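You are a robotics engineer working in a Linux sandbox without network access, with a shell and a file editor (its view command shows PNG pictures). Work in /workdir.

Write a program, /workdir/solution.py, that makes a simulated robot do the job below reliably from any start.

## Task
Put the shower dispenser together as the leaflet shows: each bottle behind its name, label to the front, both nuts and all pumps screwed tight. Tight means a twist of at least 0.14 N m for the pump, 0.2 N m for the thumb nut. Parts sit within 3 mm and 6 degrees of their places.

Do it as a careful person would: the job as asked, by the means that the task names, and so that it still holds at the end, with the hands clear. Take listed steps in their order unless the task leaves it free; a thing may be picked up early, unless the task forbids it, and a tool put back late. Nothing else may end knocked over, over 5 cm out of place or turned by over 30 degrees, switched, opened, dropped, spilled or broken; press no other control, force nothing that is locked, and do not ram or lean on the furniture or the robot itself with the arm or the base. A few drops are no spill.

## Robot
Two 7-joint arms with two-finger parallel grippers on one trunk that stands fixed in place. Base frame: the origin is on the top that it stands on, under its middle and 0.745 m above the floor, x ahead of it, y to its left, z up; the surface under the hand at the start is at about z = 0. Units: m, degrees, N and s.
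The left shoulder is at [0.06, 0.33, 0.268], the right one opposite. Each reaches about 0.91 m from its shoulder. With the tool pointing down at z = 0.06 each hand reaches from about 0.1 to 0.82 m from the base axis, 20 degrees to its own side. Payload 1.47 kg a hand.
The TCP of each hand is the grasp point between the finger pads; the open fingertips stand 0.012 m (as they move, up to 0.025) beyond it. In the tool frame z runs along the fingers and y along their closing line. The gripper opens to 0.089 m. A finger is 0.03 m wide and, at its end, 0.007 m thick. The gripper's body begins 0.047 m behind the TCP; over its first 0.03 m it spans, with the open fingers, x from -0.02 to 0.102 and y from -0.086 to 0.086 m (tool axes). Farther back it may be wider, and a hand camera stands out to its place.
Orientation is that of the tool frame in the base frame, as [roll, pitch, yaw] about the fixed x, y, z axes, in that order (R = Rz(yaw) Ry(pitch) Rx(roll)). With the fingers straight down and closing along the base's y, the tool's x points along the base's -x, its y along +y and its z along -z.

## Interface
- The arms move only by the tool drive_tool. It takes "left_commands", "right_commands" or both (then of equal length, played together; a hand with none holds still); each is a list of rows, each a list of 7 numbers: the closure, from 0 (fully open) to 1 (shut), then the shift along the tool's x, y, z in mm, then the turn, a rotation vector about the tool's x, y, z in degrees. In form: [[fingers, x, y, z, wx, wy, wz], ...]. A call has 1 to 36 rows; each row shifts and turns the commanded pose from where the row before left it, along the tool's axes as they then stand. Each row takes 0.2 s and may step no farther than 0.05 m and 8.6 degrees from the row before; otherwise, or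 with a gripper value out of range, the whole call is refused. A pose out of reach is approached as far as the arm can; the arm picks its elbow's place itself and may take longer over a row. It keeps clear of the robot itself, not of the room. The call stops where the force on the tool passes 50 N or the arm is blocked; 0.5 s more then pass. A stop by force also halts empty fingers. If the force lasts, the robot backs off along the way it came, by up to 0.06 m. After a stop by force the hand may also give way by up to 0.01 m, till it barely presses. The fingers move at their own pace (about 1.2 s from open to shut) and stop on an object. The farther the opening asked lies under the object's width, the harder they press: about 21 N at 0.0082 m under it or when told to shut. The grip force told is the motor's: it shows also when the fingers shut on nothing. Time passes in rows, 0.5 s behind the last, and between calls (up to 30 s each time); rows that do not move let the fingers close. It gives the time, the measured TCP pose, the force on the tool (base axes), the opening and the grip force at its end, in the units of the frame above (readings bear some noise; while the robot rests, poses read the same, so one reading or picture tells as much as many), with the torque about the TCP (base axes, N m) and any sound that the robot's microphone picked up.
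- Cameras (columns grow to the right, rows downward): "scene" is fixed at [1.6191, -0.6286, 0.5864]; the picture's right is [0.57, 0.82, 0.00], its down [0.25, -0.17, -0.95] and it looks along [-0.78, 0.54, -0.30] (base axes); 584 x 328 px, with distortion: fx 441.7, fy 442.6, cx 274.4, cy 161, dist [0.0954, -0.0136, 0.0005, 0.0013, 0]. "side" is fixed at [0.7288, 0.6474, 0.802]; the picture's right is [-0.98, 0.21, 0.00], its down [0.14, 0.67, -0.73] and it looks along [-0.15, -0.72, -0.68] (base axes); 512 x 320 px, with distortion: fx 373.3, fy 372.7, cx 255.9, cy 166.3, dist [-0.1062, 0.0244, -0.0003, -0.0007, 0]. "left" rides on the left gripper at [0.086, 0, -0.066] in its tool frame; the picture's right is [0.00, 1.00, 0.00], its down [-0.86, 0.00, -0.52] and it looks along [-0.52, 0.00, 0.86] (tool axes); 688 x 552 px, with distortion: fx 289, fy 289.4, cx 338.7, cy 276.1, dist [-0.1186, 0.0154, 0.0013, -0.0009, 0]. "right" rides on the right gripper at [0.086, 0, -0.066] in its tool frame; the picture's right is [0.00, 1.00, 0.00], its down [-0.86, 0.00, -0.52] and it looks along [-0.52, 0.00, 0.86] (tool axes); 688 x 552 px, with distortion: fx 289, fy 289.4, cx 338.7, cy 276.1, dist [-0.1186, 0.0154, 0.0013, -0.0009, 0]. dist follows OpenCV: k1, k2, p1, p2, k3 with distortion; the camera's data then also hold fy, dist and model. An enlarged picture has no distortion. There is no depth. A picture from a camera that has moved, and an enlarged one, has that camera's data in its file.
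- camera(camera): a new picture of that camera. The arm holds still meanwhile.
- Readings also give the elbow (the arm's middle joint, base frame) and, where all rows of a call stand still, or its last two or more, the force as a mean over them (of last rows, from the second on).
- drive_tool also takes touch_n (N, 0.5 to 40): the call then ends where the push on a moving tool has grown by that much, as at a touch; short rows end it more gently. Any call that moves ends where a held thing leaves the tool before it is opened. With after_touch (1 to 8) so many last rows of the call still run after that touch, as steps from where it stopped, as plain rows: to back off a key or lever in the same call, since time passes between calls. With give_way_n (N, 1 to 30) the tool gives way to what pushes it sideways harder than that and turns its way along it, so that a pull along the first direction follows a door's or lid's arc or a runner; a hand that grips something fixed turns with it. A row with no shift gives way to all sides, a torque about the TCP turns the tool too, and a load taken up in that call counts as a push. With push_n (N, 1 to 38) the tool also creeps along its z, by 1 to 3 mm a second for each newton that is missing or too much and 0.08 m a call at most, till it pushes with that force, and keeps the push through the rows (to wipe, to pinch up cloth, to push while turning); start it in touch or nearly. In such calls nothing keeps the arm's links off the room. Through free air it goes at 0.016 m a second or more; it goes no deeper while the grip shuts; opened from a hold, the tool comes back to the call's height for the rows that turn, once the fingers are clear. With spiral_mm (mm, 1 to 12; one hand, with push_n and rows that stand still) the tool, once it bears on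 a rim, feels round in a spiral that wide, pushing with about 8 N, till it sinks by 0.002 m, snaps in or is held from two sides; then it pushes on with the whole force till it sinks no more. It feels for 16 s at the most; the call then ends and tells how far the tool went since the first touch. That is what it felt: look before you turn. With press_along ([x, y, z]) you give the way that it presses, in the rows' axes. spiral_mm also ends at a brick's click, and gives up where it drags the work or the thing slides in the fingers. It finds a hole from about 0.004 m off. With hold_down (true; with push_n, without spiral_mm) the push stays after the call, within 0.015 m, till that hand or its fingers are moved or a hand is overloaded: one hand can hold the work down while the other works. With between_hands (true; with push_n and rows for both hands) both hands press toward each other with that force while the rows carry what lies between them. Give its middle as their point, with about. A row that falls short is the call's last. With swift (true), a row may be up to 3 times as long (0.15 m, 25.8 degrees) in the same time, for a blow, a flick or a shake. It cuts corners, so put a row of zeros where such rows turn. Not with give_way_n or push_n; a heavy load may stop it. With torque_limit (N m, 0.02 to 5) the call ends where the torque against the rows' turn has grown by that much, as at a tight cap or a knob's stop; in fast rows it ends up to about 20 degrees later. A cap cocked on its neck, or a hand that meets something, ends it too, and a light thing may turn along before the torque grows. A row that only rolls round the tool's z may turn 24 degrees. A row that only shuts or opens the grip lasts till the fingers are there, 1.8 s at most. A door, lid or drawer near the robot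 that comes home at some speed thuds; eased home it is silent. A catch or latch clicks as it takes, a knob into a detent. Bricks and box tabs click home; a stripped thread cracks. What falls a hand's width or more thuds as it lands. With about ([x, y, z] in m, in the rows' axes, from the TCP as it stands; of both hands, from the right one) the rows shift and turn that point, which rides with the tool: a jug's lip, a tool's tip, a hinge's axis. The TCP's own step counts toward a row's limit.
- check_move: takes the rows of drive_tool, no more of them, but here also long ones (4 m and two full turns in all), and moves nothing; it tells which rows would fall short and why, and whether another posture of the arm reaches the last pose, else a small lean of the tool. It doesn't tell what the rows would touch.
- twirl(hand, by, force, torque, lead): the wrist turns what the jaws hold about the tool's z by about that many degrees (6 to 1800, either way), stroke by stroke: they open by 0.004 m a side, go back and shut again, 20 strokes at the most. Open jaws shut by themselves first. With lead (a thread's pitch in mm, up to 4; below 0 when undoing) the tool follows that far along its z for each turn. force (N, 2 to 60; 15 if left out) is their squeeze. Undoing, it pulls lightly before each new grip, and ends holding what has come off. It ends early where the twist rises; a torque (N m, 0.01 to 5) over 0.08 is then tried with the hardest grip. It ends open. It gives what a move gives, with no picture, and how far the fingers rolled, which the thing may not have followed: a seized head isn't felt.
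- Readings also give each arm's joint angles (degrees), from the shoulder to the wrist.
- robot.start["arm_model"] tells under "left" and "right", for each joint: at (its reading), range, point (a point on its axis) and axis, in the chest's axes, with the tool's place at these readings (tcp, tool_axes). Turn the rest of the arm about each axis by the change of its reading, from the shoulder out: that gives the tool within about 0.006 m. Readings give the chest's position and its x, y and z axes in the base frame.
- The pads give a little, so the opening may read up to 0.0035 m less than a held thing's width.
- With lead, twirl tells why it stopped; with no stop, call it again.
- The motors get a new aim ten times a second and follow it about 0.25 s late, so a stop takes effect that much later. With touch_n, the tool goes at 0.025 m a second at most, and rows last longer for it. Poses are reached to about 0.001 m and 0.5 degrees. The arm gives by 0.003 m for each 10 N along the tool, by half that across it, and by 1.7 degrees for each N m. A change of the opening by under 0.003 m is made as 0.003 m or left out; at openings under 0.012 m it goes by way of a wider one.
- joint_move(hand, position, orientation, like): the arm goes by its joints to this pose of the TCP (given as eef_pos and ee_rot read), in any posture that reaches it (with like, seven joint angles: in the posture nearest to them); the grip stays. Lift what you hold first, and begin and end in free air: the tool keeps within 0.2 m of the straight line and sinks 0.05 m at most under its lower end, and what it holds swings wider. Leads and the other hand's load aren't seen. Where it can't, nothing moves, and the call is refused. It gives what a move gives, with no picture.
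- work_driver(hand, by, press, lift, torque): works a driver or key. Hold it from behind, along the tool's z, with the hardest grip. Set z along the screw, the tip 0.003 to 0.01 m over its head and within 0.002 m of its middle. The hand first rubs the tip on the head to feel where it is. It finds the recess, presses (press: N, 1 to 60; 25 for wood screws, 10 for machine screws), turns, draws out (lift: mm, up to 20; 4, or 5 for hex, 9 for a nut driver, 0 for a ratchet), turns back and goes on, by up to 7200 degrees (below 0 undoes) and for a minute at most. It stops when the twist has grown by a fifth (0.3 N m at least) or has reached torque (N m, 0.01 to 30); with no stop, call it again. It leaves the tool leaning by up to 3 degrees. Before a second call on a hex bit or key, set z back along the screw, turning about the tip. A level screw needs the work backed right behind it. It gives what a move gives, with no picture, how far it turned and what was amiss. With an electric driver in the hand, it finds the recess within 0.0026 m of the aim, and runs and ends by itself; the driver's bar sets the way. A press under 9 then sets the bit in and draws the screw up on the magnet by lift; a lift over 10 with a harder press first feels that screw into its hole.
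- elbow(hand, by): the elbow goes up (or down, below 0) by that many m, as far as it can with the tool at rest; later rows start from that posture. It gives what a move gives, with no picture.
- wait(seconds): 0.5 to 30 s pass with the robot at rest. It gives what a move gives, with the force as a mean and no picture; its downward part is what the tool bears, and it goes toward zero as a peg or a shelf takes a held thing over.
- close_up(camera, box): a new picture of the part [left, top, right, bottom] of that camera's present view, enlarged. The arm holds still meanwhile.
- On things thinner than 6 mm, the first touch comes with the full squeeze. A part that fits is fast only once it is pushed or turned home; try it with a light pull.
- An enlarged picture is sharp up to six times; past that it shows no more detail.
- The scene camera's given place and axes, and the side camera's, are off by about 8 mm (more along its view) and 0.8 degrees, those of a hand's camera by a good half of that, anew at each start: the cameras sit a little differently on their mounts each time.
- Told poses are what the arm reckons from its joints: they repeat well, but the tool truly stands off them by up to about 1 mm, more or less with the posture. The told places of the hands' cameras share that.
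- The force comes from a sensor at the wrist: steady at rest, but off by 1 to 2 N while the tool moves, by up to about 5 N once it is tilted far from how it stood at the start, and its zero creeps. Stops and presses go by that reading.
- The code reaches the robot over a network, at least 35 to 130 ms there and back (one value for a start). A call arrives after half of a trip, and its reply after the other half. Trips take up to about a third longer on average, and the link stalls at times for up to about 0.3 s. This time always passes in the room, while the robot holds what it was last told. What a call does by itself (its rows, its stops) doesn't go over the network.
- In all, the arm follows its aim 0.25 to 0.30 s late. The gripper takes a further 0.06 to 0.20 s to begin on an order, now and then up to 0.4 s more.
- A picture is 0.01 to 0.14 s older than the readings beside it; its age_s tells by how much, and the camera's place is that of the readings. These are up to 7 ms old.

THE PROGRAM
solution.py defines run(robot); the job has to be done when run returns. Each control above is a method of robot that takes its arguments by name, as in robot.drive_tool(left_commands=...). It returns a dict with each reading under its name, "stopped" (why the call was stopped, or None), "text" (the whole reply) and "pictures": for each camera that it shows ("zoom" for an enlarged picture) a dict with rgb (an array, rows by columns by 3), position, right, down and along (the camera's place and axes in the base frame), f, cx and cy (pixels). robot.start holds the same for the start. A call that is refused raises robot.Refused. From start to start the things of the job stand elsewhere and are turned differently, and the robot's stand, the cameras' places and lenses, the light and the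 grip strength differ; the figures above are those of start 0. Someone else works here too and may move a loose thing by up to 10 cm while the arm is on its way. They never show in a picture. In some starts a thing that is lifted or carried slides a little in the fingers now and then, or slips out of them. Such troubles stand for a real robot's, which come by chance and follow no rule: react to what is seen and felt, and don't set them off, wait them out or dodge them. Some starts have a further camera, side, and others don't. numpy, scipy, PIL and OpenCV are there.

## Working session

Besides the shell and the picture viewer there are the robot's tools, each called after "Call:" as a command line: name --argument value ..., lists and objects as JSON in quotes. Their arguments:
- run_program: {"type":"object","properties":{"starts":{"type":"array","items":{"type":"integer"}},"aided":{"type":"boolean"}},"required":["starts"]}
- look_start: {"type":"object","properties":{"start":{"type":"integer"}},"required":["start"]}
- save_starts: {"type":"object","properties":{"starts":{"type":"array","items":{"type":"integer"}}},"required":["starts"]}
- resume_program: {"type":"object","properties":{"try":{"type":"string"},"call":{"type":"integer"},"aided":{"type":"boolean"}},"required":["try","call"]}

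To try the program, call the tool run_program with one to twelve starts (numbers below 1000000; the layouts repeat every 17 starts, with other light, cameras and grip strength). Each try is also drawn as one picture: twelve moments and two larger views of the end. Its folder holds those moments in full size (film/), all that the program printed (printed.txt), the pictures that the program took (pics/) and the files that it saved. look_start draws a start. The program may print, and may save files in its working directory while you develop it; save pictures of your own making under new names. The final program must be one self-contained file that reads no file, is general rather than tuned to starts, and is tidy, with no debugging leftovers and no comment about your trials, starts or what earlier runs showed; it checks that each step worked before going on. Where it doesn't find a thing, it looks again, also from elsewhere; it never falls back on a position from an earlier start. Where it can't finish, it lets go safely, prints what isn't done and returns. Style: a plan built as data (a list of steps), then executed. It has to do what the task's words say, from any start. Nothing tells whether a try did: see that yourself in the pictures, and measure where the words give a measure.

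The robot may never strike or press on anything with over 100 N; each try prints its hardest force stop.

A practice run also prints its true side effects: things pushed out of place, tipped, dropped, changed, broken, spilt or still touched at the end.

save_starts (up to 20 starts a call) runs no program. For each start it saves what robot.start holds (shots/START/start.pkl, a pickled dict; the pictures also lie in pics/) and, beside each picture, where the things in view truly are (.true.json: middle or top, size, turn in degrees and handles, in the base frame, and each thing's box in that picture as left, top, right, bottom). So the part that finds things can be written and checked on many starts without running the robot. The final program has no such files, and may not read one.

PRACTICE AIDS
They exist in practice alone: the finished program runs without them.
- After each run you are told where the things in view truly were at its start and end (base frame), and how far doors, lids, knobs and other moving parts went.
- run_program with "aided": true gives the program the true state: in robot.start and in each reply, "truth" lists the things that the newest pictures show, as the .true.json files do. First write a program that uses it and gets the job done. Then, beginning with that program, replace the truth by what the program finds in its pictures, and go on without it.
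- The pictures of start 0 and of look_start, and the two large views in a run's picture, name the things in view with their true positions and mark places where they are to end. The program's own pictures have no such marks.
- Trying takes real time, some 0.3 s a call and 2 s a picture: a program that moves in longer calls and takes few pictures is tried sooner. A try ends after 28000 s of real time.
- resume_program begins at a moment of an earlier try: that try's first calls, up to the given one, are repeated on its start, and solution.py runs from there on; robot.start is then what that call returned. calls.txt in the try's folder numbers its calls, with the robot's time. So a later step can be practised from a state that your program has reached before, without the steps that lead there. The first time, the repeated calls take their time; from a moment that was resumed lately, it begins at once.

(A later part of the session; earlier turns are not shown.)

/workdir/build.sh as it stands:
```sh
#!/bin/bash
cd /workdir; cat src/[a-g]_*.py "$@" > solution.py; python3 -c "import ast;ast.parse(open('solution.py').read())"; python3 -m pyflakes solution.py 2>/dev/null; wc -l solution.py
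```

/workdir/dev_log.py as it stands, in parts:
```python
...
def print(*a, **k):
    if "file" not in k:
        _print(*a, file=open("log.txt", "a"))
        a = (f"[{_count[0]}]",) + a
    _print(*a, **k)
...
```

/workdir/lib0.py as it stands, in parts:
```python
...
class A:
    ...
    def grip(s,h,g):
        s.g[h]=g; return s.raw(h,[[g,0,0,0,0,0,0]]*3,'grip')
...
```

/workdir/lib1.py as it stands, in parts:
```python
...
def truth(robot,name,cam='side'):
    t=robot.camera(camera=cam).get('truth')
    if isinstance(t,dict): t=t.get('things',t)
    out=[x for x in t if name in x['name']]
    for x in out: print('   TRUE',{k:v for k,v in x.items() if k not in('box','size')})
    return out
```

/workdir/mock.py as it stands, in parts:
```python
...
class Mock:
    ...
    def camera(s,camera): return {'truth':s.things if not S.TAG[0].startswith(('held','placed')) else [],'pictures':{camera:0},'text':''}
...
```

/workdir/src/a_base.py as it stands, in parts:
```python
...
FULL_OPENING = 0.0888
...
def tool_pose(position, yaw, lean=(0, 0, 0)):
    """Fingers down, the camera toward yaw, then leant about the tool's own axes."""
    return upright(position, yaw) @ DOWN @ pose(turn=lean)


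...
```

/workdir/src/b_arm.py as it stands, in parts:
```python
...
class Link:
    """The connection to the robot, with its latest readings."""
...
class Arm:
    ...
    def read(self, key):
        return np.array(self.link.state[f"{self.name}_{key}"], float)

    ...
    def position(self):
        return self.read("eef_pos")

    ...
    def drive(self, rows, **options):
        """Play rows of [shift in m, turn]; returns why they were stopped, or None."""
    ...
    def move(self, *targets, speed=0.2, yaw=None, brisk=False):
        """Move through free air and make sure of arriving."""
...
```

```bash
cd /workdir && ls runs/019_start8 runs/016* | head -40; du -sh runs shots
```

```text
runs/016_start1:
calls.txt
film.png
log.txt
printed.txt
solution.py
truth.jsonl

runs/016_start6:
calls.txt
film.png
log.txt
printed.txt
solution.py
truth.jsonl

runs/019_start8:
calls.txt
film.png
log.txt
printed.txt
solution.py
truth.jsonl
55M	runs
81M	shots
```

View /workdir/runs/020_start0/film.png

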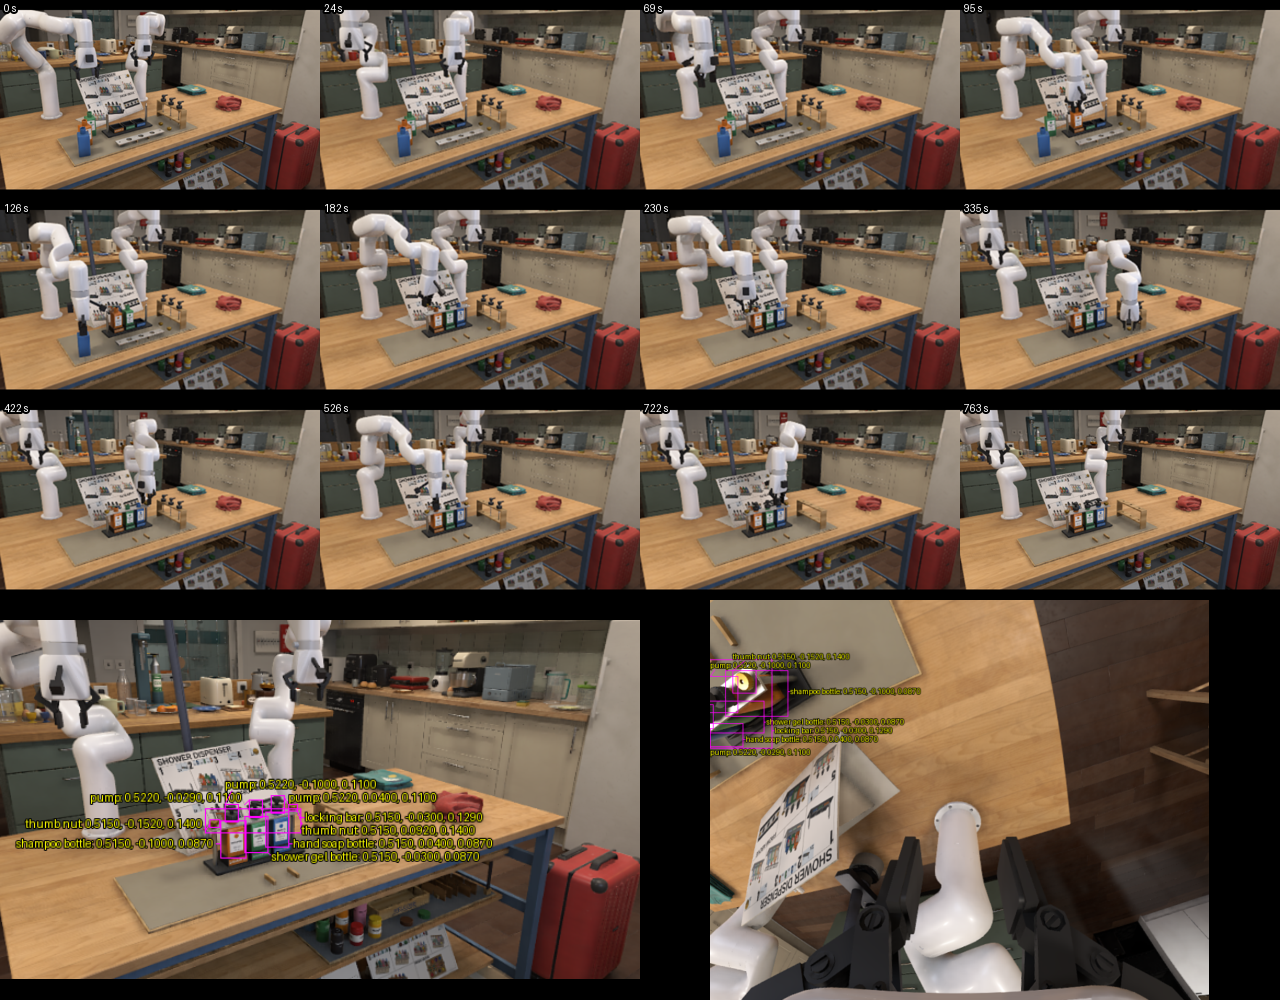

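```bash
cd /workdir && grep -n "STEP screw" runs/020_start0/log.txt | head; awk '/STEP screw thumb nut 1/,/STEP set thumb nut 2/' runs/020_start0/log.txt | tail -22 | cut -c1-330; awk '/STEP screw pump 1/,/STEP set pump 2/' runs/020_start0/log.txt | cut -c1-330
```

```text
154:  # STEP screw thumb nut 1 tight
229:  # STEP screw thumb nut 2 tight
305:  # STEP screw pump 1 tight
368:  # STEP screw pump 2 tight
424:  # STEP screw pump 3 tight
135 266 r drive 14 {'torque_limit': 0.12} [0.5146, -0.1522, 0.1601] [-179.9, -0.2, -113.7] F [0.6, -0.9, 0.1] M [0.09, 0.02, -0.01] op 0.026 21.4 j [28, -7, 1, 134] 
136 267 r drive 1  [0.5144, -0.1522, 0.1596] [-179.9, -0.1, -113.6] F [0.3, -0.4, 0.0] M [0.06, 0.05, -0.02] op 0.0367 0.1 j [28, -6, 1, 134] 
137 271 r drive 18 {'swift': 1.0} [0.5147, -0.1517, 0.1596] [179.9, -0.1, 156.3] F [0.5, -0.1, -0.2] M [0.0, 0.07, -0.01] op 0.0367 0.0 j [9, 12, -2, -134] 
138 273 r drive 1  [0.5146, -0.1521, 0.1596] [-180.0, -0.1, 156.3] F [0.3, -0.4, -0.1] M [0.0, 0.08, 0.0] op 0.026 21.0 j [9, 12, -2, -133] 
139 279 r drive 24 {'torque_limit': 0.12} [0.5148, -0.1523, 0.1588] [-180.0, 0.0, -112.2] F [0.8, 0.0, 0.0] M [-0.03, 0.1, -0.09] op 0.026 21.0 j [25, -4, 1, 133] stopped in row 24 (right hand): the torque grew by the amount asked; the commanded pose is now the measured one
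140 280 r drive 3  [0.5148, -0.1523, 0.1587] [180.0, -0.1, -114.0] F [0.7, -1.1, -0.2] M [0.14, 0.08, 0.07] op 0.0256 20.7 j [25, -4, 1, 135] 
141 281 r drive 3  [0.5148, -0.1522, 0.1585] [180.0, -0.1, -116.0] F [0.4, -0.6, -0.1] M [0.06, 0.05, 0.05] op 0.0256 21.6 j [25, -4, 1, 137] 
142 282 r drive 3  [0.5148, -0.1522, 0.1583] [-180.0, -0.1, -117.7] F [0.3, -0.2, -0.1] M [0.0, 0.05, 0.07] op 0.0256 21.1 j [25, -4, 1, 139] 
143 284 r drive 3  [0.5144, -0.1523, 0.158] [180.0, -0.1, -119.9] F [1.7, 0.2, -0.3] M [-0.01, 0.03, 0.01] op 0.0256 21.2 j [25, -4, 1, 141] 
144 286 r drive 3  [0.5144, -0.1523, 0.158] [-180.0, -0.1, -121.9] F [2.0, 0.0, -2.3] M [0.1, 0.0, 0.06] op 0.0252 20.9 j [26, -4, 1, 143] 
145 288 r drive 3  [0.5143, -0.1524, 0.158] [180.0, -0.1, -123.7] F [0.8, -0.1, -2.8] M [0.08, 0.03, 0.12] op 0.0252 21.2 j [26, -4, 1, 145] 
146 289 r drive 3  [0.5142, -0.1525, 0.158] [180.0, -0.2, -125.6] F [0.8, -0.5, -3.6] M [0.04, 0.06, 0.12] op 0.0252 20.9 j [26, -4, 1, 146] 
147 290 r drive 3  [0.5141, -0.1525, 0.1581] [180.0, -0.2, -127.7] F [0.7, -0.1, -3.6] M [-0.02, 0.04, 0.13] op 0.0252 21.0 j [26, -5, 1, 149] 
148 292 r drive 3  [0.5141, -0.1525, 0.1581] [180.0, -0.2, -129.5] F [0.9, -0.1, -3.3] M [0.03, 0.04, 0.19] op 0.0252 20.1 j [26, -5, 1, 150] 
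149 293 r drive 3  [0.5141, -0.1525, 0.1581] [180.0, -0.3, -131.8] F [0.6, 0.1, -3.5] M [0.0, 0.01, 0.21] op 0.0252 20.7 j [26, -5, 1, 153] 
150 294 r drive 3  [0.5141, -0.1525, 0.1581] [180.0, -0.3, -133.5] F [0.4, 0.1, -2.7] M [-0.07, -0.02, 0.16] op 0.0248 20.4 j [26, -5, 1, 154] 
151 295 r drive 3  [0.514, -0.1525, 0.1581] [179.9, -0.1, -135.5] F [1.2, -0.2, -3.3] M [0.07, 0.06, 0.17] op 0.0252 21.0 j [26, -5, 1, 156] 
152 317 r twirl 0 {'by': 20.0, 'force': 45.0, 'torque': 0.3, 'lead': 1.0} [0.5148, -0.1519, 0.1566] [-180.0, -0.3, -94.3] F [0.5, -0.5, -0.1] M [0.07, 0.07, -0.01] op 0.0376 0.0 j [23, -2, 0, 116] fingers rolled: 20.0 | strokes: 2
153 318 r drive 1  [0.5148, -0.1519, 0.1566] [-180.0, -0.3, -94.3] F [0.5, -0.5, -0.2] M [0.07, 0.08, -0.02] op 0.0376 0.0 j [23, -2, 0, 116] 
154 320 r drive 4  [0.5144, -0.1531, 0.217] [-179.9, -0.2, -94.3] F [0.3, -0.5, -0.2] M [0.07, 0.05, -0.01] op 0.0376 0.0 j [23, -2, 0, 116] 
  # turned 2159
  # STEP set thumb nut 2 on its thread
  # STEP screw pump 1 tight
237 494 l drive 12 {'swift': 1.0} [0.2793, 0.3004, 0.4193] [180.0, 0.2, -7.6] F [-0.2, 0.1, 0.1] M [-0.01, -0.02, 0.02] op 0.0437 0.0 j [34, -12, -9, 15] 
238 498 r drive 14 {'swift': 1.0} [0.5179, -0.099, 0.2289] [-179.9, -0.1, 161.8] F [-0.2, -0.6, -0.9] M [0.09, -0.03, -0.01] op 0.0437 0.0 j [75, -53, 11, -143] 
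239 499 r drive 4  [0.5173, -0.0994, 0.2705] [-179.9, -0.1, 161.8] F [0.3, -0.8, -0.6] M [0.11, 0.04, -0.02] op 0.0437 0.1 j [75, -52, 9, -142] 
240 501 r joint 0  [0.5176, -0.0996, 0.2702] [180.0, -0.1, 161.6] F [0.3, -0.5, -0.5] M [0.06, 0.05, -0.01] op 0.0437 0.0 j [21, 6, -1, -134] 
241 503 r drive 4  [0.5162, -0.0992, 0.2299] [-180.0, -0.2, 162.2] F [0.4, -0.5, -0.4] M [0.07, 0.06, -0.01] op 0.0437 0.0 j [21, 6, -1, -135] 
242 camera right screw<go
  # recheck pump 1 0.94 {'pump 1': 0.94} [-2.7, -0.2, -0.0, -0.0, -0.0, 0.4]
243 504 r drive 2  [0.5138, -0.0989, 0.217] [-180.0, -0.1, 162.2] F [0.1, -0.6, -0.4] M [0.09, 0.03, 0.0] op 0.0437 0.2 j [21, 6, -1, -134] 
244 507 r drive 10 {'touch_n': 5.0} [0.5138, -0.0989, 0.1749] [-179.9, -0.2, 161.7] F [-0.3, -0.4, -0.6] M [0.05, -0.03, 0.0] op 0.0437 0.0 j [21, 6, -1, -134] 
245 508 r drive 1  [0.5138, -0.099, 0.1748] [-180.0, -0.1, 161.7] F [-0.3, -0.5, -0.9] M [0.09, -0.05, -0.01] op 0.0329 20.6 j [21, 6, -1, -134] 
246 512 r drive 14 {'torque_limit': 0.12} [0.514, -0.0991, 0.1726] [180.0, -0.1, -108.4] F [0.5, -0.7, 0.1] M [0.08, 0.02, 0.01] op 0.0329 21.0 j [39, -12, 3, 133] 
247 514 r drive 1  [0.5138, -0.0991, 0.1723] [180.0, -0.2, -108.4] F [0.1, -0.7, -0.7] M [0.1, 0.02, 0.0] op 0.0439 0.1 j [39, -12, 3, 133] 
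248 518 r drive 18 {'swift': 1.0} [0.5138, -0.0989, 0.2142] [179.8, -0.1, 98.7] F [0.2, -0.6, -0.6] M [0.08, 0.03, -0.01] op 0.0439 0.0 j [24, 3, 0, -71] 
249 520 r drive 10 {'touch_n': 5.0} [0.514, -0.0993, 0.1719] [179.8, -0.1, 98.6] F [0.2, -0.7, -0.4] M [0.11, 0.03, -0.01] op 0.0439 0.0 j [29, -2, 0, -72] 
250 522 r drive 1  [0.5142, -0.099, 0.172] [179.9, 0.2, 98.6] F [0.9, 0.0, -0.1] M [0.08, 0.01, 0.0] op 0.0329 20.8 j [29, -2, 0, -72] 
251 526 r drive 11 {'torque_limit': 0.12} [0.5141, -0.0994, 0.1703] [179.9, -0.2, -108.1] F [-0.5, -1.0, 2.4] M [0.06, 0.0, 0.03] op 0.0329 21.1 j [42, -16, 4, 132] 
252 527 r drive 1  [0.5143, -0.0986, 0.1696] [179.8, -0.2, -108.1] F [0.2, -0.4, -0.4] M [0.06, 0.03, -0.01] op 0.0439 0.0 j [42, -16, 4, 132] 
253 531 r drive 17 {'swift': 1.0} [0.5143, -0.099, 0.2118] [-180.0, 0.0, 72.0] F [-0.1, -0.4, -1.0] M [0.06, -0.01, -0.01] op 0.0439 0.0 j [34, -8, 1, -46] 
254 534 r drive 10 {'touch_n': 5.0} [0.5141, -0.0989, 0.1705] [-180.0, 0.0, 71.9] F [0.3, -0.9, -0.9] M [0.15, 0.05, -0.01] op 0.0439 0.1 j [34, -7, 2, -46] 
255 535 r drive 1  [0.5141, -0.0989, 0.1704] [-180.0, 0.0, 71.9] F [0.4, -0.8, -0.6] M [0.13, 0.07, 0.0] op 0.0329 20.6 j [34, -7, 2, -46] 
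256 538 r drive 9 {'torque_limit': 0.12} [0.5144, -0.0993, 0.1689] [-179.8, 0.0, -108.3] F [0.7, -1.8, 1.8] M [0.0, -0.09, -0.02] op 0.0329 20.3 j [50, -24, 6, 131] 
257 539 r drive 1  [0.5139, -0.099, 0.1685] [-179.8, 0.0, -108.2] F [0.4, -0.3, -0.5] M [0.04, 0.06, 0.0] op 0.0439 0.0 j [50, -24, 6, 131] 
258 543 r drive 17 {'swift': 1.0} [0.5141, -0.0988, 0.2108] [179.9, -0.1, 71.8] F [-0.1, -0.7, -0.7] M [0.11, 0.0, -0.01] op 0.0439 0.0 j [35, -8, 1, -46] 
259 546 r drive 10 {'touch_n': 5.0} [0.5141, -0.0987, 0.1688] [179.9, -0.1, 71.7] F [-0.1, -0.2, -0.8] M [0.03, -0.01, -0.01] op 0.0439 0.1 j [34, -8, 2, -46] 
260 547 r drive 1  [0.514, -0.0987, 0.1686] [180.0, -0.1, 71.7] F [-0.2, -0.4, -0.6] M [0.06, -0.03, -0.01] op 0.0329 21.4 j [34, -8, 2, -46] 
261 550 r drive 36 {'torque_limit': 0.12} [0.5145, -0.0987, 0.1684] [179.9, -0.1, 24.7] F [0.3, -0.5, -0.7] M [0.15, 0.01, -0.01] op 0.0329 21.1 j [42, -16, 4, 0] stopped in row 13 (right hand): the torque grew by the amount asked; the commanded pose is now the measured one
262 552 r drive 3  [0.5146, -0.099, 0.1684] [179.9, -0.1, 23.1] F [0.8, -1.2, -0.6] M [0.07, 0.07, 0.1] op 0.0329 20.8 j [42, -16, 4, 1] 
263 553 r drive 3  [0.5146, -0.099, 0.1684] [179.9, 0.0, 21.0] F [0.3, -0.9, -0.5] M [0.09, -0.01, 0.14] op 0.0329 21.0 j [42, -16, 4, 3] 
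264 554 r drive 3  [0.5148, -0.099, 0.1682] [179.9, 0.0, 19.0] F [0.9, -0.9, -0.4] M [0.11, 0.08, 0.16] op 0.0329 20.6 j [42, -16, 4, 5] 
265 555 r drive 3  [0.5149, -0.099, 0.1682] [179.9, 0.0, 17.1] F [0.5, -0.8, -0.9] M [0.08, 0.03, 0.19] op 0.0329 21.0 j [42, -16, 4, 7] 
266 557 r drive 3  [0.515, -0.0991, 0.1682] [-180.0, 0.0, 15.0] F [0.4, -0.7, -0.5] M [0.07, 0.01, 0.18] op 0.0329 20.6 j [42, -16, 4, 9] 
267 558 r drive 3  [0.515, -0.0991, 0.1682] [180.0, 0.0, 13.3] F [0.1, -0.7, -0.6] M [0.07, -0.04, 0.21] op 0.0329 21.2 j [42, -16, 4, 11] 
268 559 r drive 1  [0.5146, -0.0989, 0.1681] [-180.0, 0.0, 12.8] F [0.3, -0.8, -0.7] M [0.13, 0.04, -0.01] op 0.0439 0.1 j [42, -16, 4, 11] 
269 561 r drive 4  [0.5144, -0.0988, 0.2286] [-180.0, 0.0, 12.8] F [0.2, -1.0, -0.9] M [0.13, 0.02, -0.01] op 0.0439 0.0 j [42, -16, 2, 12] 
  # turned 704
  # STEP set pump 2 on its thread
```

```bash
cd /workdir && for r in 020_start0 020_start6; do grep -B7 -A1 "twirl" runs/$r/log.txt | cut -c1-300; echo; done; grep -h twirl runs/0*/log.txt runs/0*/printed.txt | cut -c1-420 | tail -30
```

```text
145 288 r drive 3  [0.5143, -0.1524, 0.158] [180.0, -0.1, -123.7] F [0.8, -0.1, -2.8] M [0.08, 0.03, 0.12] op 0.0252 21.2 j [26, -4, 1, 145] 
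146 289 r drive 3  [0.5142, -0.1525, 0.158] [180.0, -0.2, -125.6] F [0.8, -0.5, -3.6] M [0.04, 0.06, 0.12] op 0.0252 20.9 j [26, -4, 1, 146] 
147 290 r drive 3  [0.5141, -0.1525, 0.1581] [180.0, -0.2, -127.7] F [0.7, -0.1, -3.6] M [-0.02, 0.04, 0.13] op 0.0252 21.0 j [26, -5, 1, 149] 
148 292 r drive 3  [0.5141, -0.1525, 0.1581] [180.0, -0.2, -129.5] F [0.9, -0.1, -3.3] M [0.03, 0.04, 0.19] op 0.0252 20.1 j [26, -5, 1, 150] 
149 293 r drive 3  [0.5141, -0.1525, 0.1581] [180.0, -0.3, -131.8] F [0.6, 0.1, -3.5] M [0.0, 0.01, 0.21] op 0.0252 20.7 j [26, -5, 1, 153] 
150 294 r drive 3  [0.5141, -0.1525, 0.1581] [180.0, -0.3, -133.5] F [0.4, 0.1, -2.7] M [-0.07, -0.02, 0.16] op 0.0248 20.4 j [26, -5, 1, 154] 
151 295 r drive 3  [0.514, -0.1525, 0.1581] [179.9, -0.1, -135.5] F [1.2, -0.2, -3.3] M [0.07, 0.06, 0.17] op 0.0252 21.0 j [26, -5, 1, 156] 
152 317 r twirl 0 {'by': 20.0, 'force': 45.0, 'torque': 0.3, 'lead': 1.0} [0.5148, -0.1519, 0.1566] [-180.0, -0.3, -94.3] F [0.5, -0.5, -0.1] M [0.07, 0.07, -0.01] op 0.0376 0.0 j [23, -2, 0, 116] fingers rolled: 20.0 | strokes: 2
153 318 r drive 1  [0.5148, -0.1519, 0.1566] [-180.0, -0.3, -94.3] F [0.5, -0.5, -0.2] M [0.07, 0.08, -0.02] op 0.0376 0.0 j [23, -2, 0, 116] 

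164 336 l drive 3  [0.3279, -0.0468, 0.1595] [-180.0, -0.1, 162.9] F [0.4, -0.4, -0.1] M [-0.06, 0.06, 0.12] op 0.026 24.6 j [22, 33, -3, -140] 
165 337 l drive 3  [0.3279, -0.0468, 0.1594] [-180.0, -0.1, 160.8] F [0.1, -0.3, 0.1] M [0.04, -0.01, 0.14] op 0.026 24.8 j [22, 33, -3, -143] 
166 338 l drive 3  [0.3279, -0.0469, 0.1592] [-180.0, -0.1, 158.8] F [0.2, -0.4, 0.0] M [0.03, -0.01, 0.09] op 0.0256 24.7 j [22, 33, -3, -144] 
167 340 l drive 3  [0.3278, -0.0468, 0.159] [180.0, -0.1, 156.7] F [0.9, -1.4, 0.1] M [-0.04, 0.03, 0.05] op 0.0256 24.9 j [22, 33, -3, -147] 
168 342 l drive 3  [0.3277, -0.0468, 0.1589] [179.9, -0.1, 154.7] F [0.9, -1.8, -2.9] M [-0.03, 0.01, 0.06] op 0.0256 25.0 j [22, 33, -3, -149] 
169 343 l drive 3  [0.3275, -0.0467, 0.1588] [179.9, -0.2, 152.7] F [0.1, -0.9, -3.3] M [0.04, -0.03, 0.15] op 0.0256 24.8 j [22, 33, -3, -150] 
170 345 l drive 3  [0.3275, -0.0467, 0.1588] [-180.0, -0.2, 150.9] F [0.3, -0.8, -3.6] M [-0.06, 0.03, 0.11] op 0.0252 24.5 j [22, 33, -3, -152] 
171 366 l twirl 0 {'by': 20.0, 'force': 45.0, 'torque': 0.3, 'lead': 1.0} [0.3276, -0.0467, 0.1573] [-180.0, -0.2, -161.4] F [-0.1, -0.2, 0.2] M [0.03, -0.02, 0.0] op 0.0384 0.1 j [24, 31, -2, -105] fingers rolled: 1.0 | strokes: 2 | stopped: the twist at the wrist rose to the torque asked for
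172 367 l drive 1  [0.3276, -0.0467, 0.1573] [-180.0, -0.2, -161.4] F [-0.2, -0.2, 0.2] M [0.03, -0.04, 0.0] op 0.0384 0.1 j [24, 31, -2, -105] 

126 274 l twirl 0 {'by': 90.0, 'force': 15.0, 'torque': 0.3, 'lead': 1.0} [0.3276, -0.0469, 0.1573] [179.7, 0.2, -28.5] F [-0.2, -0.1, -0.3] M [0.02, -0.04, 0.0] op 0.038 0.0 j [28, 27, -2, 27] fingers rolled: 90.0 | strokes: 3
180 408 l twirl 0 {'by': 90.0, 'force': 15.0, 'torque': 0.3, 'lead': 1.0} [0.4996, 0.1274, 0.1581] [179.9, 0.3, 91.0] F [0.2, -0.3, 0.0] M [0.04, 0.02, 0.0] op 0.0384 0.0 j [20, 5, -1, 116] fingers rolled: 1.0 | strokes: 2 | stopped: the twist at the wrist rose to the torque asked for
152 317 r twirl 0 {'by': 20.0, 'force': 45.0, 'torque': 0.3, 'lead': 1.0} [0.5148, -0.1519, 0.1566] [-180.0, -0.3, -94.3] F [0.5, -0.5, -0.1] M [0.07, 0.07, -0.01] op 0.0376 0.0 j [23, -2, 0, 116] fingers rolled: 20.0 | strokes: 2
171 366 l twirl 0 {'by': 20.0, 'force': 45.0, 'torque': 0.3, 'lead': 1.0} [0.3276, -0.0467, 0.1573] [-180.0, -0.2, -161.4] F [-0.1, -0.2, 0.2] M [0.03, -0.02, 0.0] op 0.0384 0.1 j [24, 31, -2, -105] fingers rolled: 1.0 | strokes: 2 | stopped: the twist at the wrist rose to the torque asked for
176 l twirl [0.5152, 0.0915, 0.1686] [179.9, 0.1, -160.0] F [0.1, 0.2, -0.2] M [-0.01, 0.04, 0.0] op 0.0 15.2 j [40, -13, 3, -135] stops so far: 1, the hardest at 76 N | fingers rolled: 0.0 | strokes: 0 | stopped: the jaws are shut, and hold nothing
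221 l twirl [0.515, 0.0934, 0.1593] [179.6, 0.6, -150.4] F [0.5, 0.4, -0.3] M [-0.06, 0.07, 0.0] op 0.0384 0.1 j [24, 4, -2, -121] fingers rolled: 720.0 | strokes: 5
272 l twirl [0.515, 0.0935, 0.163] [179.7, -0.4, -150.6] F [0.2, -0.2, -0.2] M [0.03, 0.03, 0.01] op 0.0384 0.1 j [10, 18, -5, -120] fingers rolled: 720.0 | strokes: 5
332 l twirl [0.515, 0.0934, 0.1619] [179.4, 0.1, -113.0] F [0.6, -0.1, -0.2] M [0.02, 0.08, 0.01] op 0.0391 0.1 j [9, 19, -5, -82] fingers rolled: 643.0 | strokes: 6 | stopped: the twist at the wrist rose to the torque asked for
```

```bash
cd /workdir && sed -n 136,142p runs/020_start0/calls.txt && awk '/STEP screw thumb nut 2/,/STEP set pump 1/' runs/020_start0/log.txt | tail -14 | cut -c1-250; awk '/STEP screw thumb nut 2/,/STEP set pump 1/' runs/020_start6/log.txt | tail -14 | cut -c1-250
cat > dev_exp2.py <<'EOF'


def run(robot):
    link = Link(robot); arm = Arm(link, "right"); arm.closure = 1.0
    def nut(r):
        t = [x for x in r.get("truth", []) if "nut" in x["name"] and x["middle"][2] > 0.1]
        return [(x["middle"], x.get("turn", x.get("turned"))) for x in t] if t else r.get("truth")
    def show(tag):
        r = robot.camera(camera="right"); link.state.update(r)
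        ms = [robot.wait(seconds=0.5)["right_moment"][2] for _ in range(3)]
        print(tag, "yaw %.1f z %.4f op %.4f" % (arm.yaw, arm.position[2], arm.opening), "F", r["right_contact_force"], "Mz", ms, nut(r))
    print(robot.start.get("truth"))
    show("start")
    for k in range(14):
        arm.drive([np.array([0, 0, 0, 0, 0, 2.0])] + [np.zeros(6)] * 2); show(k)
    arm.grip(0.037); show("open")
    for f in (60, 60, 15):
        r = arm.run("twirl", hand="right", by=20, force=f, torque=0.3, lead=1); print(f, r["text"].split("\n")[-3:]); arm.closure = 1 - arm.opening / FULL_OPENING; show("twirl")
    for rep in range(2):
        arm.grip(); show("grip")
        for k in range(8):
            arm.drive([np.array([0, 0, 0, 0, 0, 2.0])] + [np.zeros(6)] * 2); show(k)
        arm.grip(0.037); show("open")
EOF
python3 -c "
import json
for l in open('runs/020_start0/truth.jsonl'):
    d=json.loads(l)
    print([t for t in d['truth'] if 'nut' in json.dumps(t)][:1]); break"
./build.sh dev_exp2.py
```

```text
136 267.1 s drive_tool
137 271.4 s drive_tool
138 272.9 s drive_tool
139 278.6 s drive_tool
140 279.9 s drive_tool
141 281.1 s drive_tool
142 282.4 s drive_tool
207 446 l drive 19 {'swift': 1.0} [0.5155, 0.0926, 0.1583] [179.8, 0.2, 107.5] F [0.3, -0.2, 0.0] M [0.03, 0.04, 0.0] op 0.0364 0.1 j [41, -14, 4, 132] 
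208 448 l drive 1  [0.5154, 0.0926, 0.1583] [179.9, 0.2, 107.5] F [-0.2, -0.2, 0.0] M [0.06, 0.04, 0.05] op 0.0252 21.3 j [41, -14, 4, 132] 
209 449 l drive 36 {'torque_limit': 0.12} [0.5154, 0.0926, 0.1583] [179.9, 0.2, 105.5] F [0.1, -0.3, 0.4] M [0.05, 0.05, 0.01] op 0.0252 20.8 j [41, -14, 4, 130] stopped in row 2 (left hand): the torque grew by the amount asked; the commanded pose is
210 450 l drive 3  [0.5154, 0.0926, 0.1583] [179.9, 0.2, 103.8] F [0.0, -0.4, 0.1] M [-0.02, 0.05, 0.14] op 0.0252 20.7 j [41, -14, 4, 129] 
211 451 l drive 3  [0.5154, 0.0926, 0.1583] [179.9, 0.2, 101.9] F [-0.1, -0.1, 0.3] M [0.04, 0.05, 0.16] op 0.0252 20.5 j [40, -14, 4, 127] 
212 453 l drive 3  [0.5154, 0.0926, 0.1583] [179.9, 0.2, 100.0] F [0.0, 0.1, 0.4] M [-0.08, 0.06, 0.14] op 0.0252 20.7 j [40, -14, 4, 125] 
213 454 l drive 3  [0.5154, 0.0926, 0.1582] [179.9, 0.2, 98.0] F [-0.4, -0.1, 0.2] M [-0.01, 0.02, 0.23] op 0.0252 21.2 j [40, -13, 4, 123] 
214 455 l drive 3  [0.5153, 0.0926, 0.1582] [180.0, 0.2, 96.0] F [-0.1, -0.3, 0.4] M [0.0, 0.03, 0.22] op 0.0252 20.8 j [40, -13, 4, 121] 
215 456 l drive 3  [0.5153, 0.0926, 0.1581] [180.0, 0.2, 94.0] F [-0.4, -0.3, 0.4] M [0.06, -0.01, 0.23] op 0.0252 21.6 j [40, -13, 4, 119] 
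216 458 l drive 3  [0.5153, 0.0928, 0.1582] [180.0, 0.2, 92.2] F [-0.3, -0.8, 0.4] M [0.07, 0.01, 0.29] op 0.0252 20.9 j [39, -13, 4, 117] 
217 459 l drive 1  [0.5153, 0.0928, 0.1582] [180.0, 0.2, 91.7] F [0.1, -0.3, 0.3] M [0.04, 0.03, 0.01] op 0.0364 0.1 j [39, -13, 4, 117] 
218 460 l drive 4  [0.5153, 0.0929, 0.2185] [180.0, 0.2, 91.7] F [0.2, -0.2, -0.1] M [0.02, 0.04, 0.01] op 0.0364 0.1 j [39, -12, 2, 118] 
  # turned 2162
  # STEP set pump 1 on its thread
217 468 l drive 14 {'torque_limit': 0.12} [0.501, 0.1256, 0.1593] [-180.0, 0.2, -160.0] F [-2.4, 2.5, 2.5] M [-0.09, 0.04, 0.02] op 0.0252 25.1 j [6, 19, -3, -133] 
218 470 l drive 1  [0.501, 0.1257, 0.1592] [-180.0, 0.2, -160.2] F [0.1, 0.4, -0.2] M [-0.06, 0.01, 0.0] op 0.036 0.0 j [6, 19, -3, -133] 
219 474 l drive 19 {'swift': 1.0} [0.5006, 0.1251, 0.1586] [-179.8, 0.1, 110.4] F [0.1, 0.2, -0.2] M [-0.04, 0.01, 0.0] op 0.036 0.1 j [23, 2, 0, 135] 
220 476 l drive 1  [0.501, 0.1251, 0.1587] [-179.7, 0.1, 110.3] F [0.2, 0.0, 0.2] M [-0.05, 0.11, -0.01] op 0.0252 25.6 j [23, 2, 0, 135] 
221 482 l drive 24 {'torque_limit': 0.12} [0.501, 0.1257, 0.1578] [179.8, -0.1, -153.7] F [-0.1, 1.3, 0.3] M [-0.1, -0.02, -0.13] op 0.0252 24.8 j [6, 20, -4, -126] stopped in row 23 (left hand): the torque grew by the amount asked; the commanded pos
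222 483 l drive 3  [0.501, 0.1257, 0.1578] [179.8, -0.1, -155.4] F [-0.1, 0.2, -0.1] M [0.05, -0.07, 0.06] op 0.0252 24.8 j [6, 20, -4, -128] 
223 484 l drive 3  [0.501, 0.1256, 0.1578] [179.8, -0.1, -157.4] F [-0.1, 0.2, 0.1] M [0.02, -0.12, 0.1] op 0.0252 25.0 j [6, 20, -4, -130] 
224 486 l drive 3  [0.501, 0.1256, 0.1578] [179.8, -0.1, -159.1] F [0.0, 0.0, -0.3] M [-0.05, -0.05, 0.23] op 0.0252 25.0 j [6, 20, -4, -132] 
225 487 l drive 3  [0.501, 0.1256, 0.1578] [179.8, -0.1, -160.9] F [-0.1, -0.1, 0.1] M [0.03, -0.03, 0.25] op 0.0252 25.2 j [5, 20, -4, -133] 
226 488 l drive 3  [0.5011, 0.1256, 0.1578] [179.8, -0.1, -163.0] F [0.1, 0.1, 0.0] M [-0.05, -0.05, 0.3] op 0.0252 24.9 j [5, 20, -4, -135] 
227 490 l drive 1  [0.5011, 0.1256, 0.1577] [179.8, -0.1, -163.5] F [0.0, 0.3, -0.1] M [-0.05, 0.0, 0.0] op 0.036 0.0 j [5, 20, -4, -136] 
228 491 l drive 4  [0.5009, 0.1259, 0.2182] [179.8, -0.1, -163.5] F [0.1, 0.3, -0.2] M [-0.05, 0.02, -0.01] op 0.036 0.0 j [5, 20, -2, -137] 
  # turned 2154
  # STEP set pump 1 on its thread
[{'name': 'thumb nut', 'centre': [0.65, 0.16, 0.017], 'size': [0.025, 0.025, 0.016], 'yaw': 90.0, 'tilt': 0, 'foot_top_z': [0.009, 0.025]}]
1453 solution.py
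```

```bash
cd /workdir && python3 - <<'EOF'
s=open('dev_exp2.py').read()
s=s.replace('''t = [x for x in r.get("truth", []) if "nut" in x["name"] and x["middle"][2] > 0.1]
        return [(x["middle"], x.get("turn", x.get("turned"))) for x in t] if t else r.get("truth")''','''return [(x["centre"][2], x["yaw"]) for x in r.get("truth", []) if "nut" in x["name"] and x["centre"][2] > 0.1]''')
s=s.replace('    print(robot.start.get("truth"))\n','')
open('dev_exp2.py','w').write(s)
EOF
./build.sh dev_exp2.py
```

```text
1451 solution.py
```

Call:
resume_program --try "020_start0" --call 139 --aided true

```text
start 0: the program crashed; ended at 282 s after 4 calls; force stops 0; side effects: sd nut1 is still touched; picture: runs/021_start0/film.png
truly, at the start (base frame, m): shampoo bottle middle [0.56, -0.288, 0.075], turned 96.0 degrees; shower gel bottle middle [0.47, -0.23, 0.075], turned 82.0 degrees; hand soap bottle middle [0.642, -0.324, 0.075], turned 167.0 degrees; locking bar middle [0.655, -0.03, 0.024], turned 90.0 degrees; pump middle [0.635, 0.247, 0.091], turned -180.0 degrees; pump middle [0.56, 0.247, 0.091], turned -180.0 degrees; pump middle [0.485, 0.247, 0.091], turned -180.0 degrees; thumb nut middle [0.65, 0.16, 0.017], turned 90.0 degrees; thumb nut middle [0.57, 0.16, 0.017], turned 90.0 degrees; shower dispenser leaflet middle [0.235, 0.001, 0.133], turned 105.0 degrees; dispenser holder middle [0.515, -0.03, 0.077], turned 90.0 degrees; beige work board middle [0.56, -0.03, 0.061], turned 90.0 degrees
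truly, at the end (base frame, m): shampoo bottle middle [0.514, -0.1, 0.087], turned 90.0 degrees; shower gel bottle middle [0.515, -0.029, 0.087], turned 90.0 degrees; hand soap bottle middle [0.514, 0.041, 0.087], turned 90.0 degrees; locking bar middle [0.515, -0.03, 0.129], turned 90.0 degrees; pump middle [0.635, 0.248, 0.091], turned -180.0 degrees; pump middle [0.56, 0.247, 0.091], turned -180.0 degrees; pump middle [0.485, 0.247, 0.091], turned -180.0 degrees; thumb nut middle [0.65, 0.16, 0.017], turned 90.0 degrees; thumb nut middle [0.515, -0.152, 0.14], turned -154.0 degrees; dispenser holder middle [0.515, -0.03, 0.077], turned 90.0 degrees; beige work board middle [0.56, -0.03, 0.061], turned 90.0 degrees; shower dispenser leaflet middle [0.235, 0.001, 0.133], turned 105.0 degrees; red work board middle [0.44, 0.08, -0.17], turned 90.0 degrees
Traceback (most recent call last):
  File "solution.py", line 1441, in run
    show("start")
    ~~~~^^^^^^^^^
  File "solution.py", line 1440, in show
    print(tag, "yaw %.1f z %.4f op %.4f" % (arm.yaw, arm.position[2], arm.opening), "F", r["right_contact_force"], "Mz", ms, nut(r))
                                                                                         ~^^^^^^^^^^^^^^^^^^^^^^^
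KeyError: 'right_contact_force'
```

```bash
cd /workdir && sed -i 's/r = robot.camera(camera="right"); link.state.update(r)/r = robot.camera(camera="right")/; s/ms = \[robot.wait(seconds=0.5)\["right_moment"\]\[2\] for _ in range(3)\]/ms = [link.act("wait", seconds=0.5)["right_moment"][2] for _ in range(3)]/; s/r\["right_contact_force"\]/link.state["right_contact_force"]/' dev_exp2.py && ./build.sh dev_exp2.py
```

```text
1451 solution.py
```

Call:
resume_program --try "020_start0" --call 139 --aided true

```text
start 0: the program ran to its end; ended at 507 s after 194 calls; force stops 0; side effects: none; picture: runs/022_start0/film.png
truly, at the start (base frame, m): shampoo bottle middle [0.56, -0.288, 0.075], turned 96.0 degrees; shower gel bottle middle [0.47, -0.23, 0.075], turned 82.0 degrees; hand soap bottle middle [0.642, -0.324, 0.075], turned 167.0 degrees; locking bar middle [0.655, -0.03, 0.024], turned 90.0 degrees; pump middle [0.635, 0.247, 0.091], turned -180.0 degrees; pump middle [0.56, 0.247, 0.091], turned -180.0 degrees; pump middle [0.485, 0.247, 0.091], turned -180.0 degrees; thumb nut middle [0.65, 0.16, 0.017], turned 90.0 degrees; thumb nut middle [0.57, 0.16, 0.017], turned 90.0 degrees; shower dispenser leaflet middle [0.235, 0.001, 0.133], turned 105.0 degrees; dispenser holder middle [0.515, -0.03, 0.077], turned 90.0 degrees; beige work board middle [0.56, -0.03, 0.061], turned 90.0 degrees
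truly, at the end (base frame, m): shampoo bottle middle [0.514, -0.1, 0.087], turned 90.0 degrees; shower gel bottle middle [0.515, -0.029, 0.087], turned 90.0 degrees; hand soap bottle middle [0.514, 0.041, 0.087], turned 90.0 degrees; locking bar middle [0.515, -0.03, 0.129], turned 90.0 degrees; pump middle [0.635, 0.247, 0.091], turned -180.0 degrees; pump middle [0.56, 0.247, 0.091], turned -180.0 degrees; pump middle [0.485, 0.247, 0.091], turned -180.0 degrees; thumb nut middle [0.65, 0.16, 0.017], turned 90.0 degrees; thumb nut middle [0.515, -0.152, 0.14], turned -170.0 degrees; dispenser holder middle [0.515, -0.03, 0.077], turned 90.0 degrees; beige work board middle [0.56, -0.03, 0.061], turned 90.0 degrees; shower dispenser leaflet middle [0.235, 0.001, 0.133], turned 105.0 degrees; red work board middle [0.44, 0.08, -0.17], turned 90.0 degrees
.01, -0.01, -0.01] [(0.14, -167.0)]
60 ['chest axes: [[1.0, 0.0, 0.0], [0.0, 1.0, 0.0], [0.0, 0.0, 1.0]]', 'fingers rolled: 20.0', 'strokes: 2']
twirl yaw -84.9 z 0.1579 op 0.0384 F [0.2, -0.1, -0.2] Mz [-0.02, -0.01, -0.01] [(0.14, -168.0)]
60 ['chest axes: [[1.0, 0.0, 0.0], [0.0, 1.0, 0.0], [0.0, 0.0, 1.0]]', 'fingers rolled: 20.0', 'strokes: 1']
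twirl yaw -104.8 z 0.1578 op 0.0384 F [0.3, -0.4, 0.0] Mz [-0.01, -0.01, -0.02] [(0.14, -168.0)]
15 ['fingers rolled: 1.0', 'strokes: 2', 'stopped: the twist at the wrist rose to the torque asked for']
twirl yaw -111.4 z 0.1577 op 0.0384 F [0.3, -0.6, -0.8] Mz [-0.01, -0.02, -0.02] [(0.14, -168.0)]
grip yaw -111.4 z 0.1578 op 0.0252 F [0.4, -0.5, -0.9] Mz [0.08, 0.02, -0.05] [(0.14, -168.0)]
0 yaw -113.2 z 0.1576 op 0.0256 F [1.2, 0.8, -0.2] Mz [0.06, 0.02, 0.08] [(0.14, -168.0)]
1 yaw -115.1 z 0.1575 op 0.0256 F [0.6, -0.2, -0.2] Mz [0.14, 0.08, 0.14] [(0.14, -169.0)]
2 yaw -117.1 z 0.1575 op 0.0256 F [0.7, 0.3, -0.3] Mz [0.09, 0.16, 0.01] [(0.14, -169.0)]
3 yaw -119.0 z 0.1575 op 0.0256 F [0.4, 0.0, -0.6] Mz [0.09, 0.02, 0.14] [(0.14, -169.0)]
4 yaw -121.0 z 0.1574 op 0.0260 F [-0.2, -0.7, -0.3] Mz [0.11, 0.1, 0.11] [(0.14, -169.0)]
5 yaw -123.1 z 0.1574 op 0.0260 F [0.2, -0.7, -0.1] Mz [0.12, 0.06, 0.0] [(0.14, -169.0)]
6 yaw -125.1 z 0.1574 op 0.0260 F [0.9, 0.1, -0.8] Mz [0.06, 0.1, -0.05] [(0.14, -169.0)]
7 yaw -127.0 z 0.1574 op 0.0260 F [0.4, -0.5, -0.4] Mz [0.03, 0.1, 0.09] [(0.14, -169.0)]
open yaw -127.1 z 0.1573 op 0.0367 F [0.2, -0.3, -0.7] Mz [-0.02, -0.01, -0.01] [(0.14, -169.0)]
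grip yaw -127.1 z 0.1574 op 0.0260 F [0.2, -0.5, -0.6] Mz [0.07, -0.04, 0.04] [(0.14, -169.0)]
0 yaw -129.1 z 0.1574 op 0.0256 F [0.7, -0.8, -0.6] Mz [0.06, 0.08, 0.02] [(0.14, -169.0)]
1 yaw -131.2 z 0.1574 op 0.0256 F [-0.4, -0.6, -0.1] Mz [-0.03, -0.11, 0.04] [(0.14, -169.0)]
2 yaw -133.2 z 0.1573 op 0.0256 F [0.6, -0.1, -0.1] Mz [-0.06, -0.09, -0.02] [(0.14, -169.0)]
3 yaw -135.2 z 0.1573 op 0.0252 F [-0.8, -0.8, -1.0] Mz [-0.03, -0.01, -0.05] [(0.14, -169.0)]
4 yaw -137.2 z 0.1573 op 0.0252 F [0.3, -0.4, -0.6] Mz [0.09, 0.06, 0.07] [(0.14, -169.0)]
5 yaw -139.1 z 0.1573 op 0.0248 F [0.5, -0.3, -0.7] Mz [-0.02, -0.08, 0.01] [(0.14, -169.0)]
6 yaw -141.0 z 0.1572 op 0.0252 F [0.5, -0.7, -0.3] Mz [0.08, -0.03, -0.06] [(0.14, -169.0)]
7 yaw -143.0 z 0.1572 op 0.0252 F [0.2, -0.3, -1.1] Mz [0.07, 0.22, 0.22] [(0.14, -170.0)]
open yaw -143.1 z 0.1572 op 0.0372 F [-0.1, -0.4, -0.8] Mz [-0.01, -0.01, -0.01] [(0.14, -170.0)]
```

```bash
cd /workdir && cat runs/022_start0/printed.txt | head -22; ls runs/022_start0/pics | head -5
```

```text
start yaw -112.2 z 0.1587 op 0.0260 F [0.7, 0.1, -0.2] Mz [-0.06, -0.03, -0.05] [(0.14, -154.0)]
0 yaw -114.1 z 0.1586 op 0.0260 F [0.0, -0.5, -0.4] Mz [0.07, 0.03, 0.02] [(0.14, -155.0)]
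1 yaw -116.1 z 0.1584 op 0.0256 F [0.1, -0.1, -0.1] Mz [0.01, 0.05, -0.01] [(0.14, -155.0)]
2 yaw -117.9 z 0.1582 op 0.0256 F [-0.2, 0.0, -0.2] Mz [0.02, 0.01, -0.04] [(0.14, -155.0)]
3 yaw -120.0 z 0.1580 op 0.0256 F [1.2, -0.3, -0.4] Mz [-0.04, -0.07, -0.06] [(0.14, -155.0)]
4 yaw -121.9 z 0.1580 op 0.0252 F [0.7, -0.2, -3.4] Mz [0.1, -0.02, 0.05] [(0.14, -156.0)]
5 yaw -123.9 z 0.1580 op 0.0252 F [0.3, -0.4, -3.3] Mz [0.1, 0.05, 0.05] [(0.14, -157.0)]
6 yaw -125.9 z 0.1580 op 0.0252 F [0.6, -0.9, -3.5] Mz [0.07, 0.07, -0.03] [(0.14, -159.0)]
7 yaw -127.8 z 0.1581 op 0.0252 F [1.1, -0.2, -3.3] Mz [0.1, 0.05, 0.05] [(0.14, -160.0)]
8 yaw -129.7 z 0.1581 op 0.0252 F [0.7, -0.3, -3.2] Mz [0.12, 0.02, -0.04] [(0.14, -160.0)]
9 yaw -131.7 z 0.1581 op 0.0252 F [0.6, -0.4, -3.4] Mz [0.01, 0.17, 0.14] [(0.14, -162.0)]
10 yaw -133.6 z 0.1582 op 0.0252 F [1.1, 0.0, -3.7] Mz [0.19, 0.12, -0.01] [(0.14, -163.0)]
11 yaw -135.6 z 0.1582 op 0.0252 F [0.6, -0.6, -3.4] Mz [0.0, -0.07, 0.01] [(0.14, -165.0)]
12 yaw -137.5 z 0.1582 op 0.0252 F [0.7, 0.1, -0.1] Mz [-0.03, 0.01, -0.04] [(0.14, -166.0)]
13 yaw -139.5 z 0.1582 op 0.0252 F [0.7, -0.9, -0.2] Mz [0.24, 0.23, 0.05] [(0.14, -167.0)]
open yaw -139.6 z 0.1586 op 0.0372 F [0.2, -0.6, -0.4] Mz [-0.01, -0.01, -0.01] [(0.14, -167.0)]
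60 ['chest axes: [[1.0, 0.0, 0.0], [0.0, 1.0, 0.0], [0.0, 0.0, 1.0]]', 'fingers rolled: 20.0', 'strokes: 2']
twirl yaw -84.9 z 0.1579 op 0.0384 F [0.2, -0.1, -0.2] Mz [-0.02, -0.01, -0.01] [(0.14, -168.0)]
60 ['chest axes: [[1.0, 0.0, 0.0], [0.0, 1.0, 0.0], [0.0, 0.0, 1.0]]', 'fingers rolled: 20.0', 'strokes: 1']
twirl yaw -104.8 z 0.1578 op 0.0384 F [0.3, -0.4, 0.0] Mz [-0.01, -0.01, -0.02] [(0.14, -168.0)]
15 ['fingers rolled: 1.0', 'strokes: 2', 'stopped: the twist at the wrist rose to the torque asked for']
twirl yaw -111.4 z 0.1577 op 0.0384 F [0.3, -0.6, -0.8] Mz [-0.01, -0.02, -0.02] [(0.14, -168.0)]
172_right.json
172_right.png
177_right.json
177_right.png
183_right.json
```

```bash
cd /workdir && cat > dev_exp2.py <<'EOF'


def run(robot):
    link = Link(robot); arm = Arm(link, "right"); arm.closure = 1.0
    def nut(r):
        return [x["yaw"] for x in r.get("truth", []) if "nut" in x["name"] and x["centre"][2] > 0.1]
    def show(tag):
        r = link.state
        print(tag, "yaw %.1f z %.4f op %.4f" % (arm.yaw, arm.position[2], arm.opening), "Fz", r["right_contact_force"][2], "Mz", r["right_moment"][2], nut(r), "STOP" if r.get("stopped") else "")
    def back(yaw):
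        arm.grip(0.037); arm.move(tool_pose(arm.aim[:3, 3], yaw), yaw=yaw, brisk=True); arm.grip()
    robot.camera(camera="right")
    arm.drive([np.zeros(6)]); show("start")
    for step, limits in ((4, (0.15, 0.2, 0.25, 0.3, 0.35, 0.4)), (12, (0.3, 0.4, 0.5)), (24, (0.4, 0.5, 0.6))):
        for limit in limits:
            back(20 + 7 * (limit * 20 % 4)); show("  grip")
            arm.drive([np.array([0, 0, 0, 0, 0, step])] * (72 // step), torque_limit=limit); show(f"step {step} limit {limit}")
    for limit in (0.1, 0.15, 0.2, 0.25, 0.3, 0.35, 0.4):
        back(-20); 
        arm.drive([np.array([0, 0, 0, 0, 0, -2])] * 18, torque_limit=limit); show(f"undo limit {limit}")
    arm.grip(0.037)
EOF
./build.sh dev_exp2.py
```

```text
1451 solution.py
```

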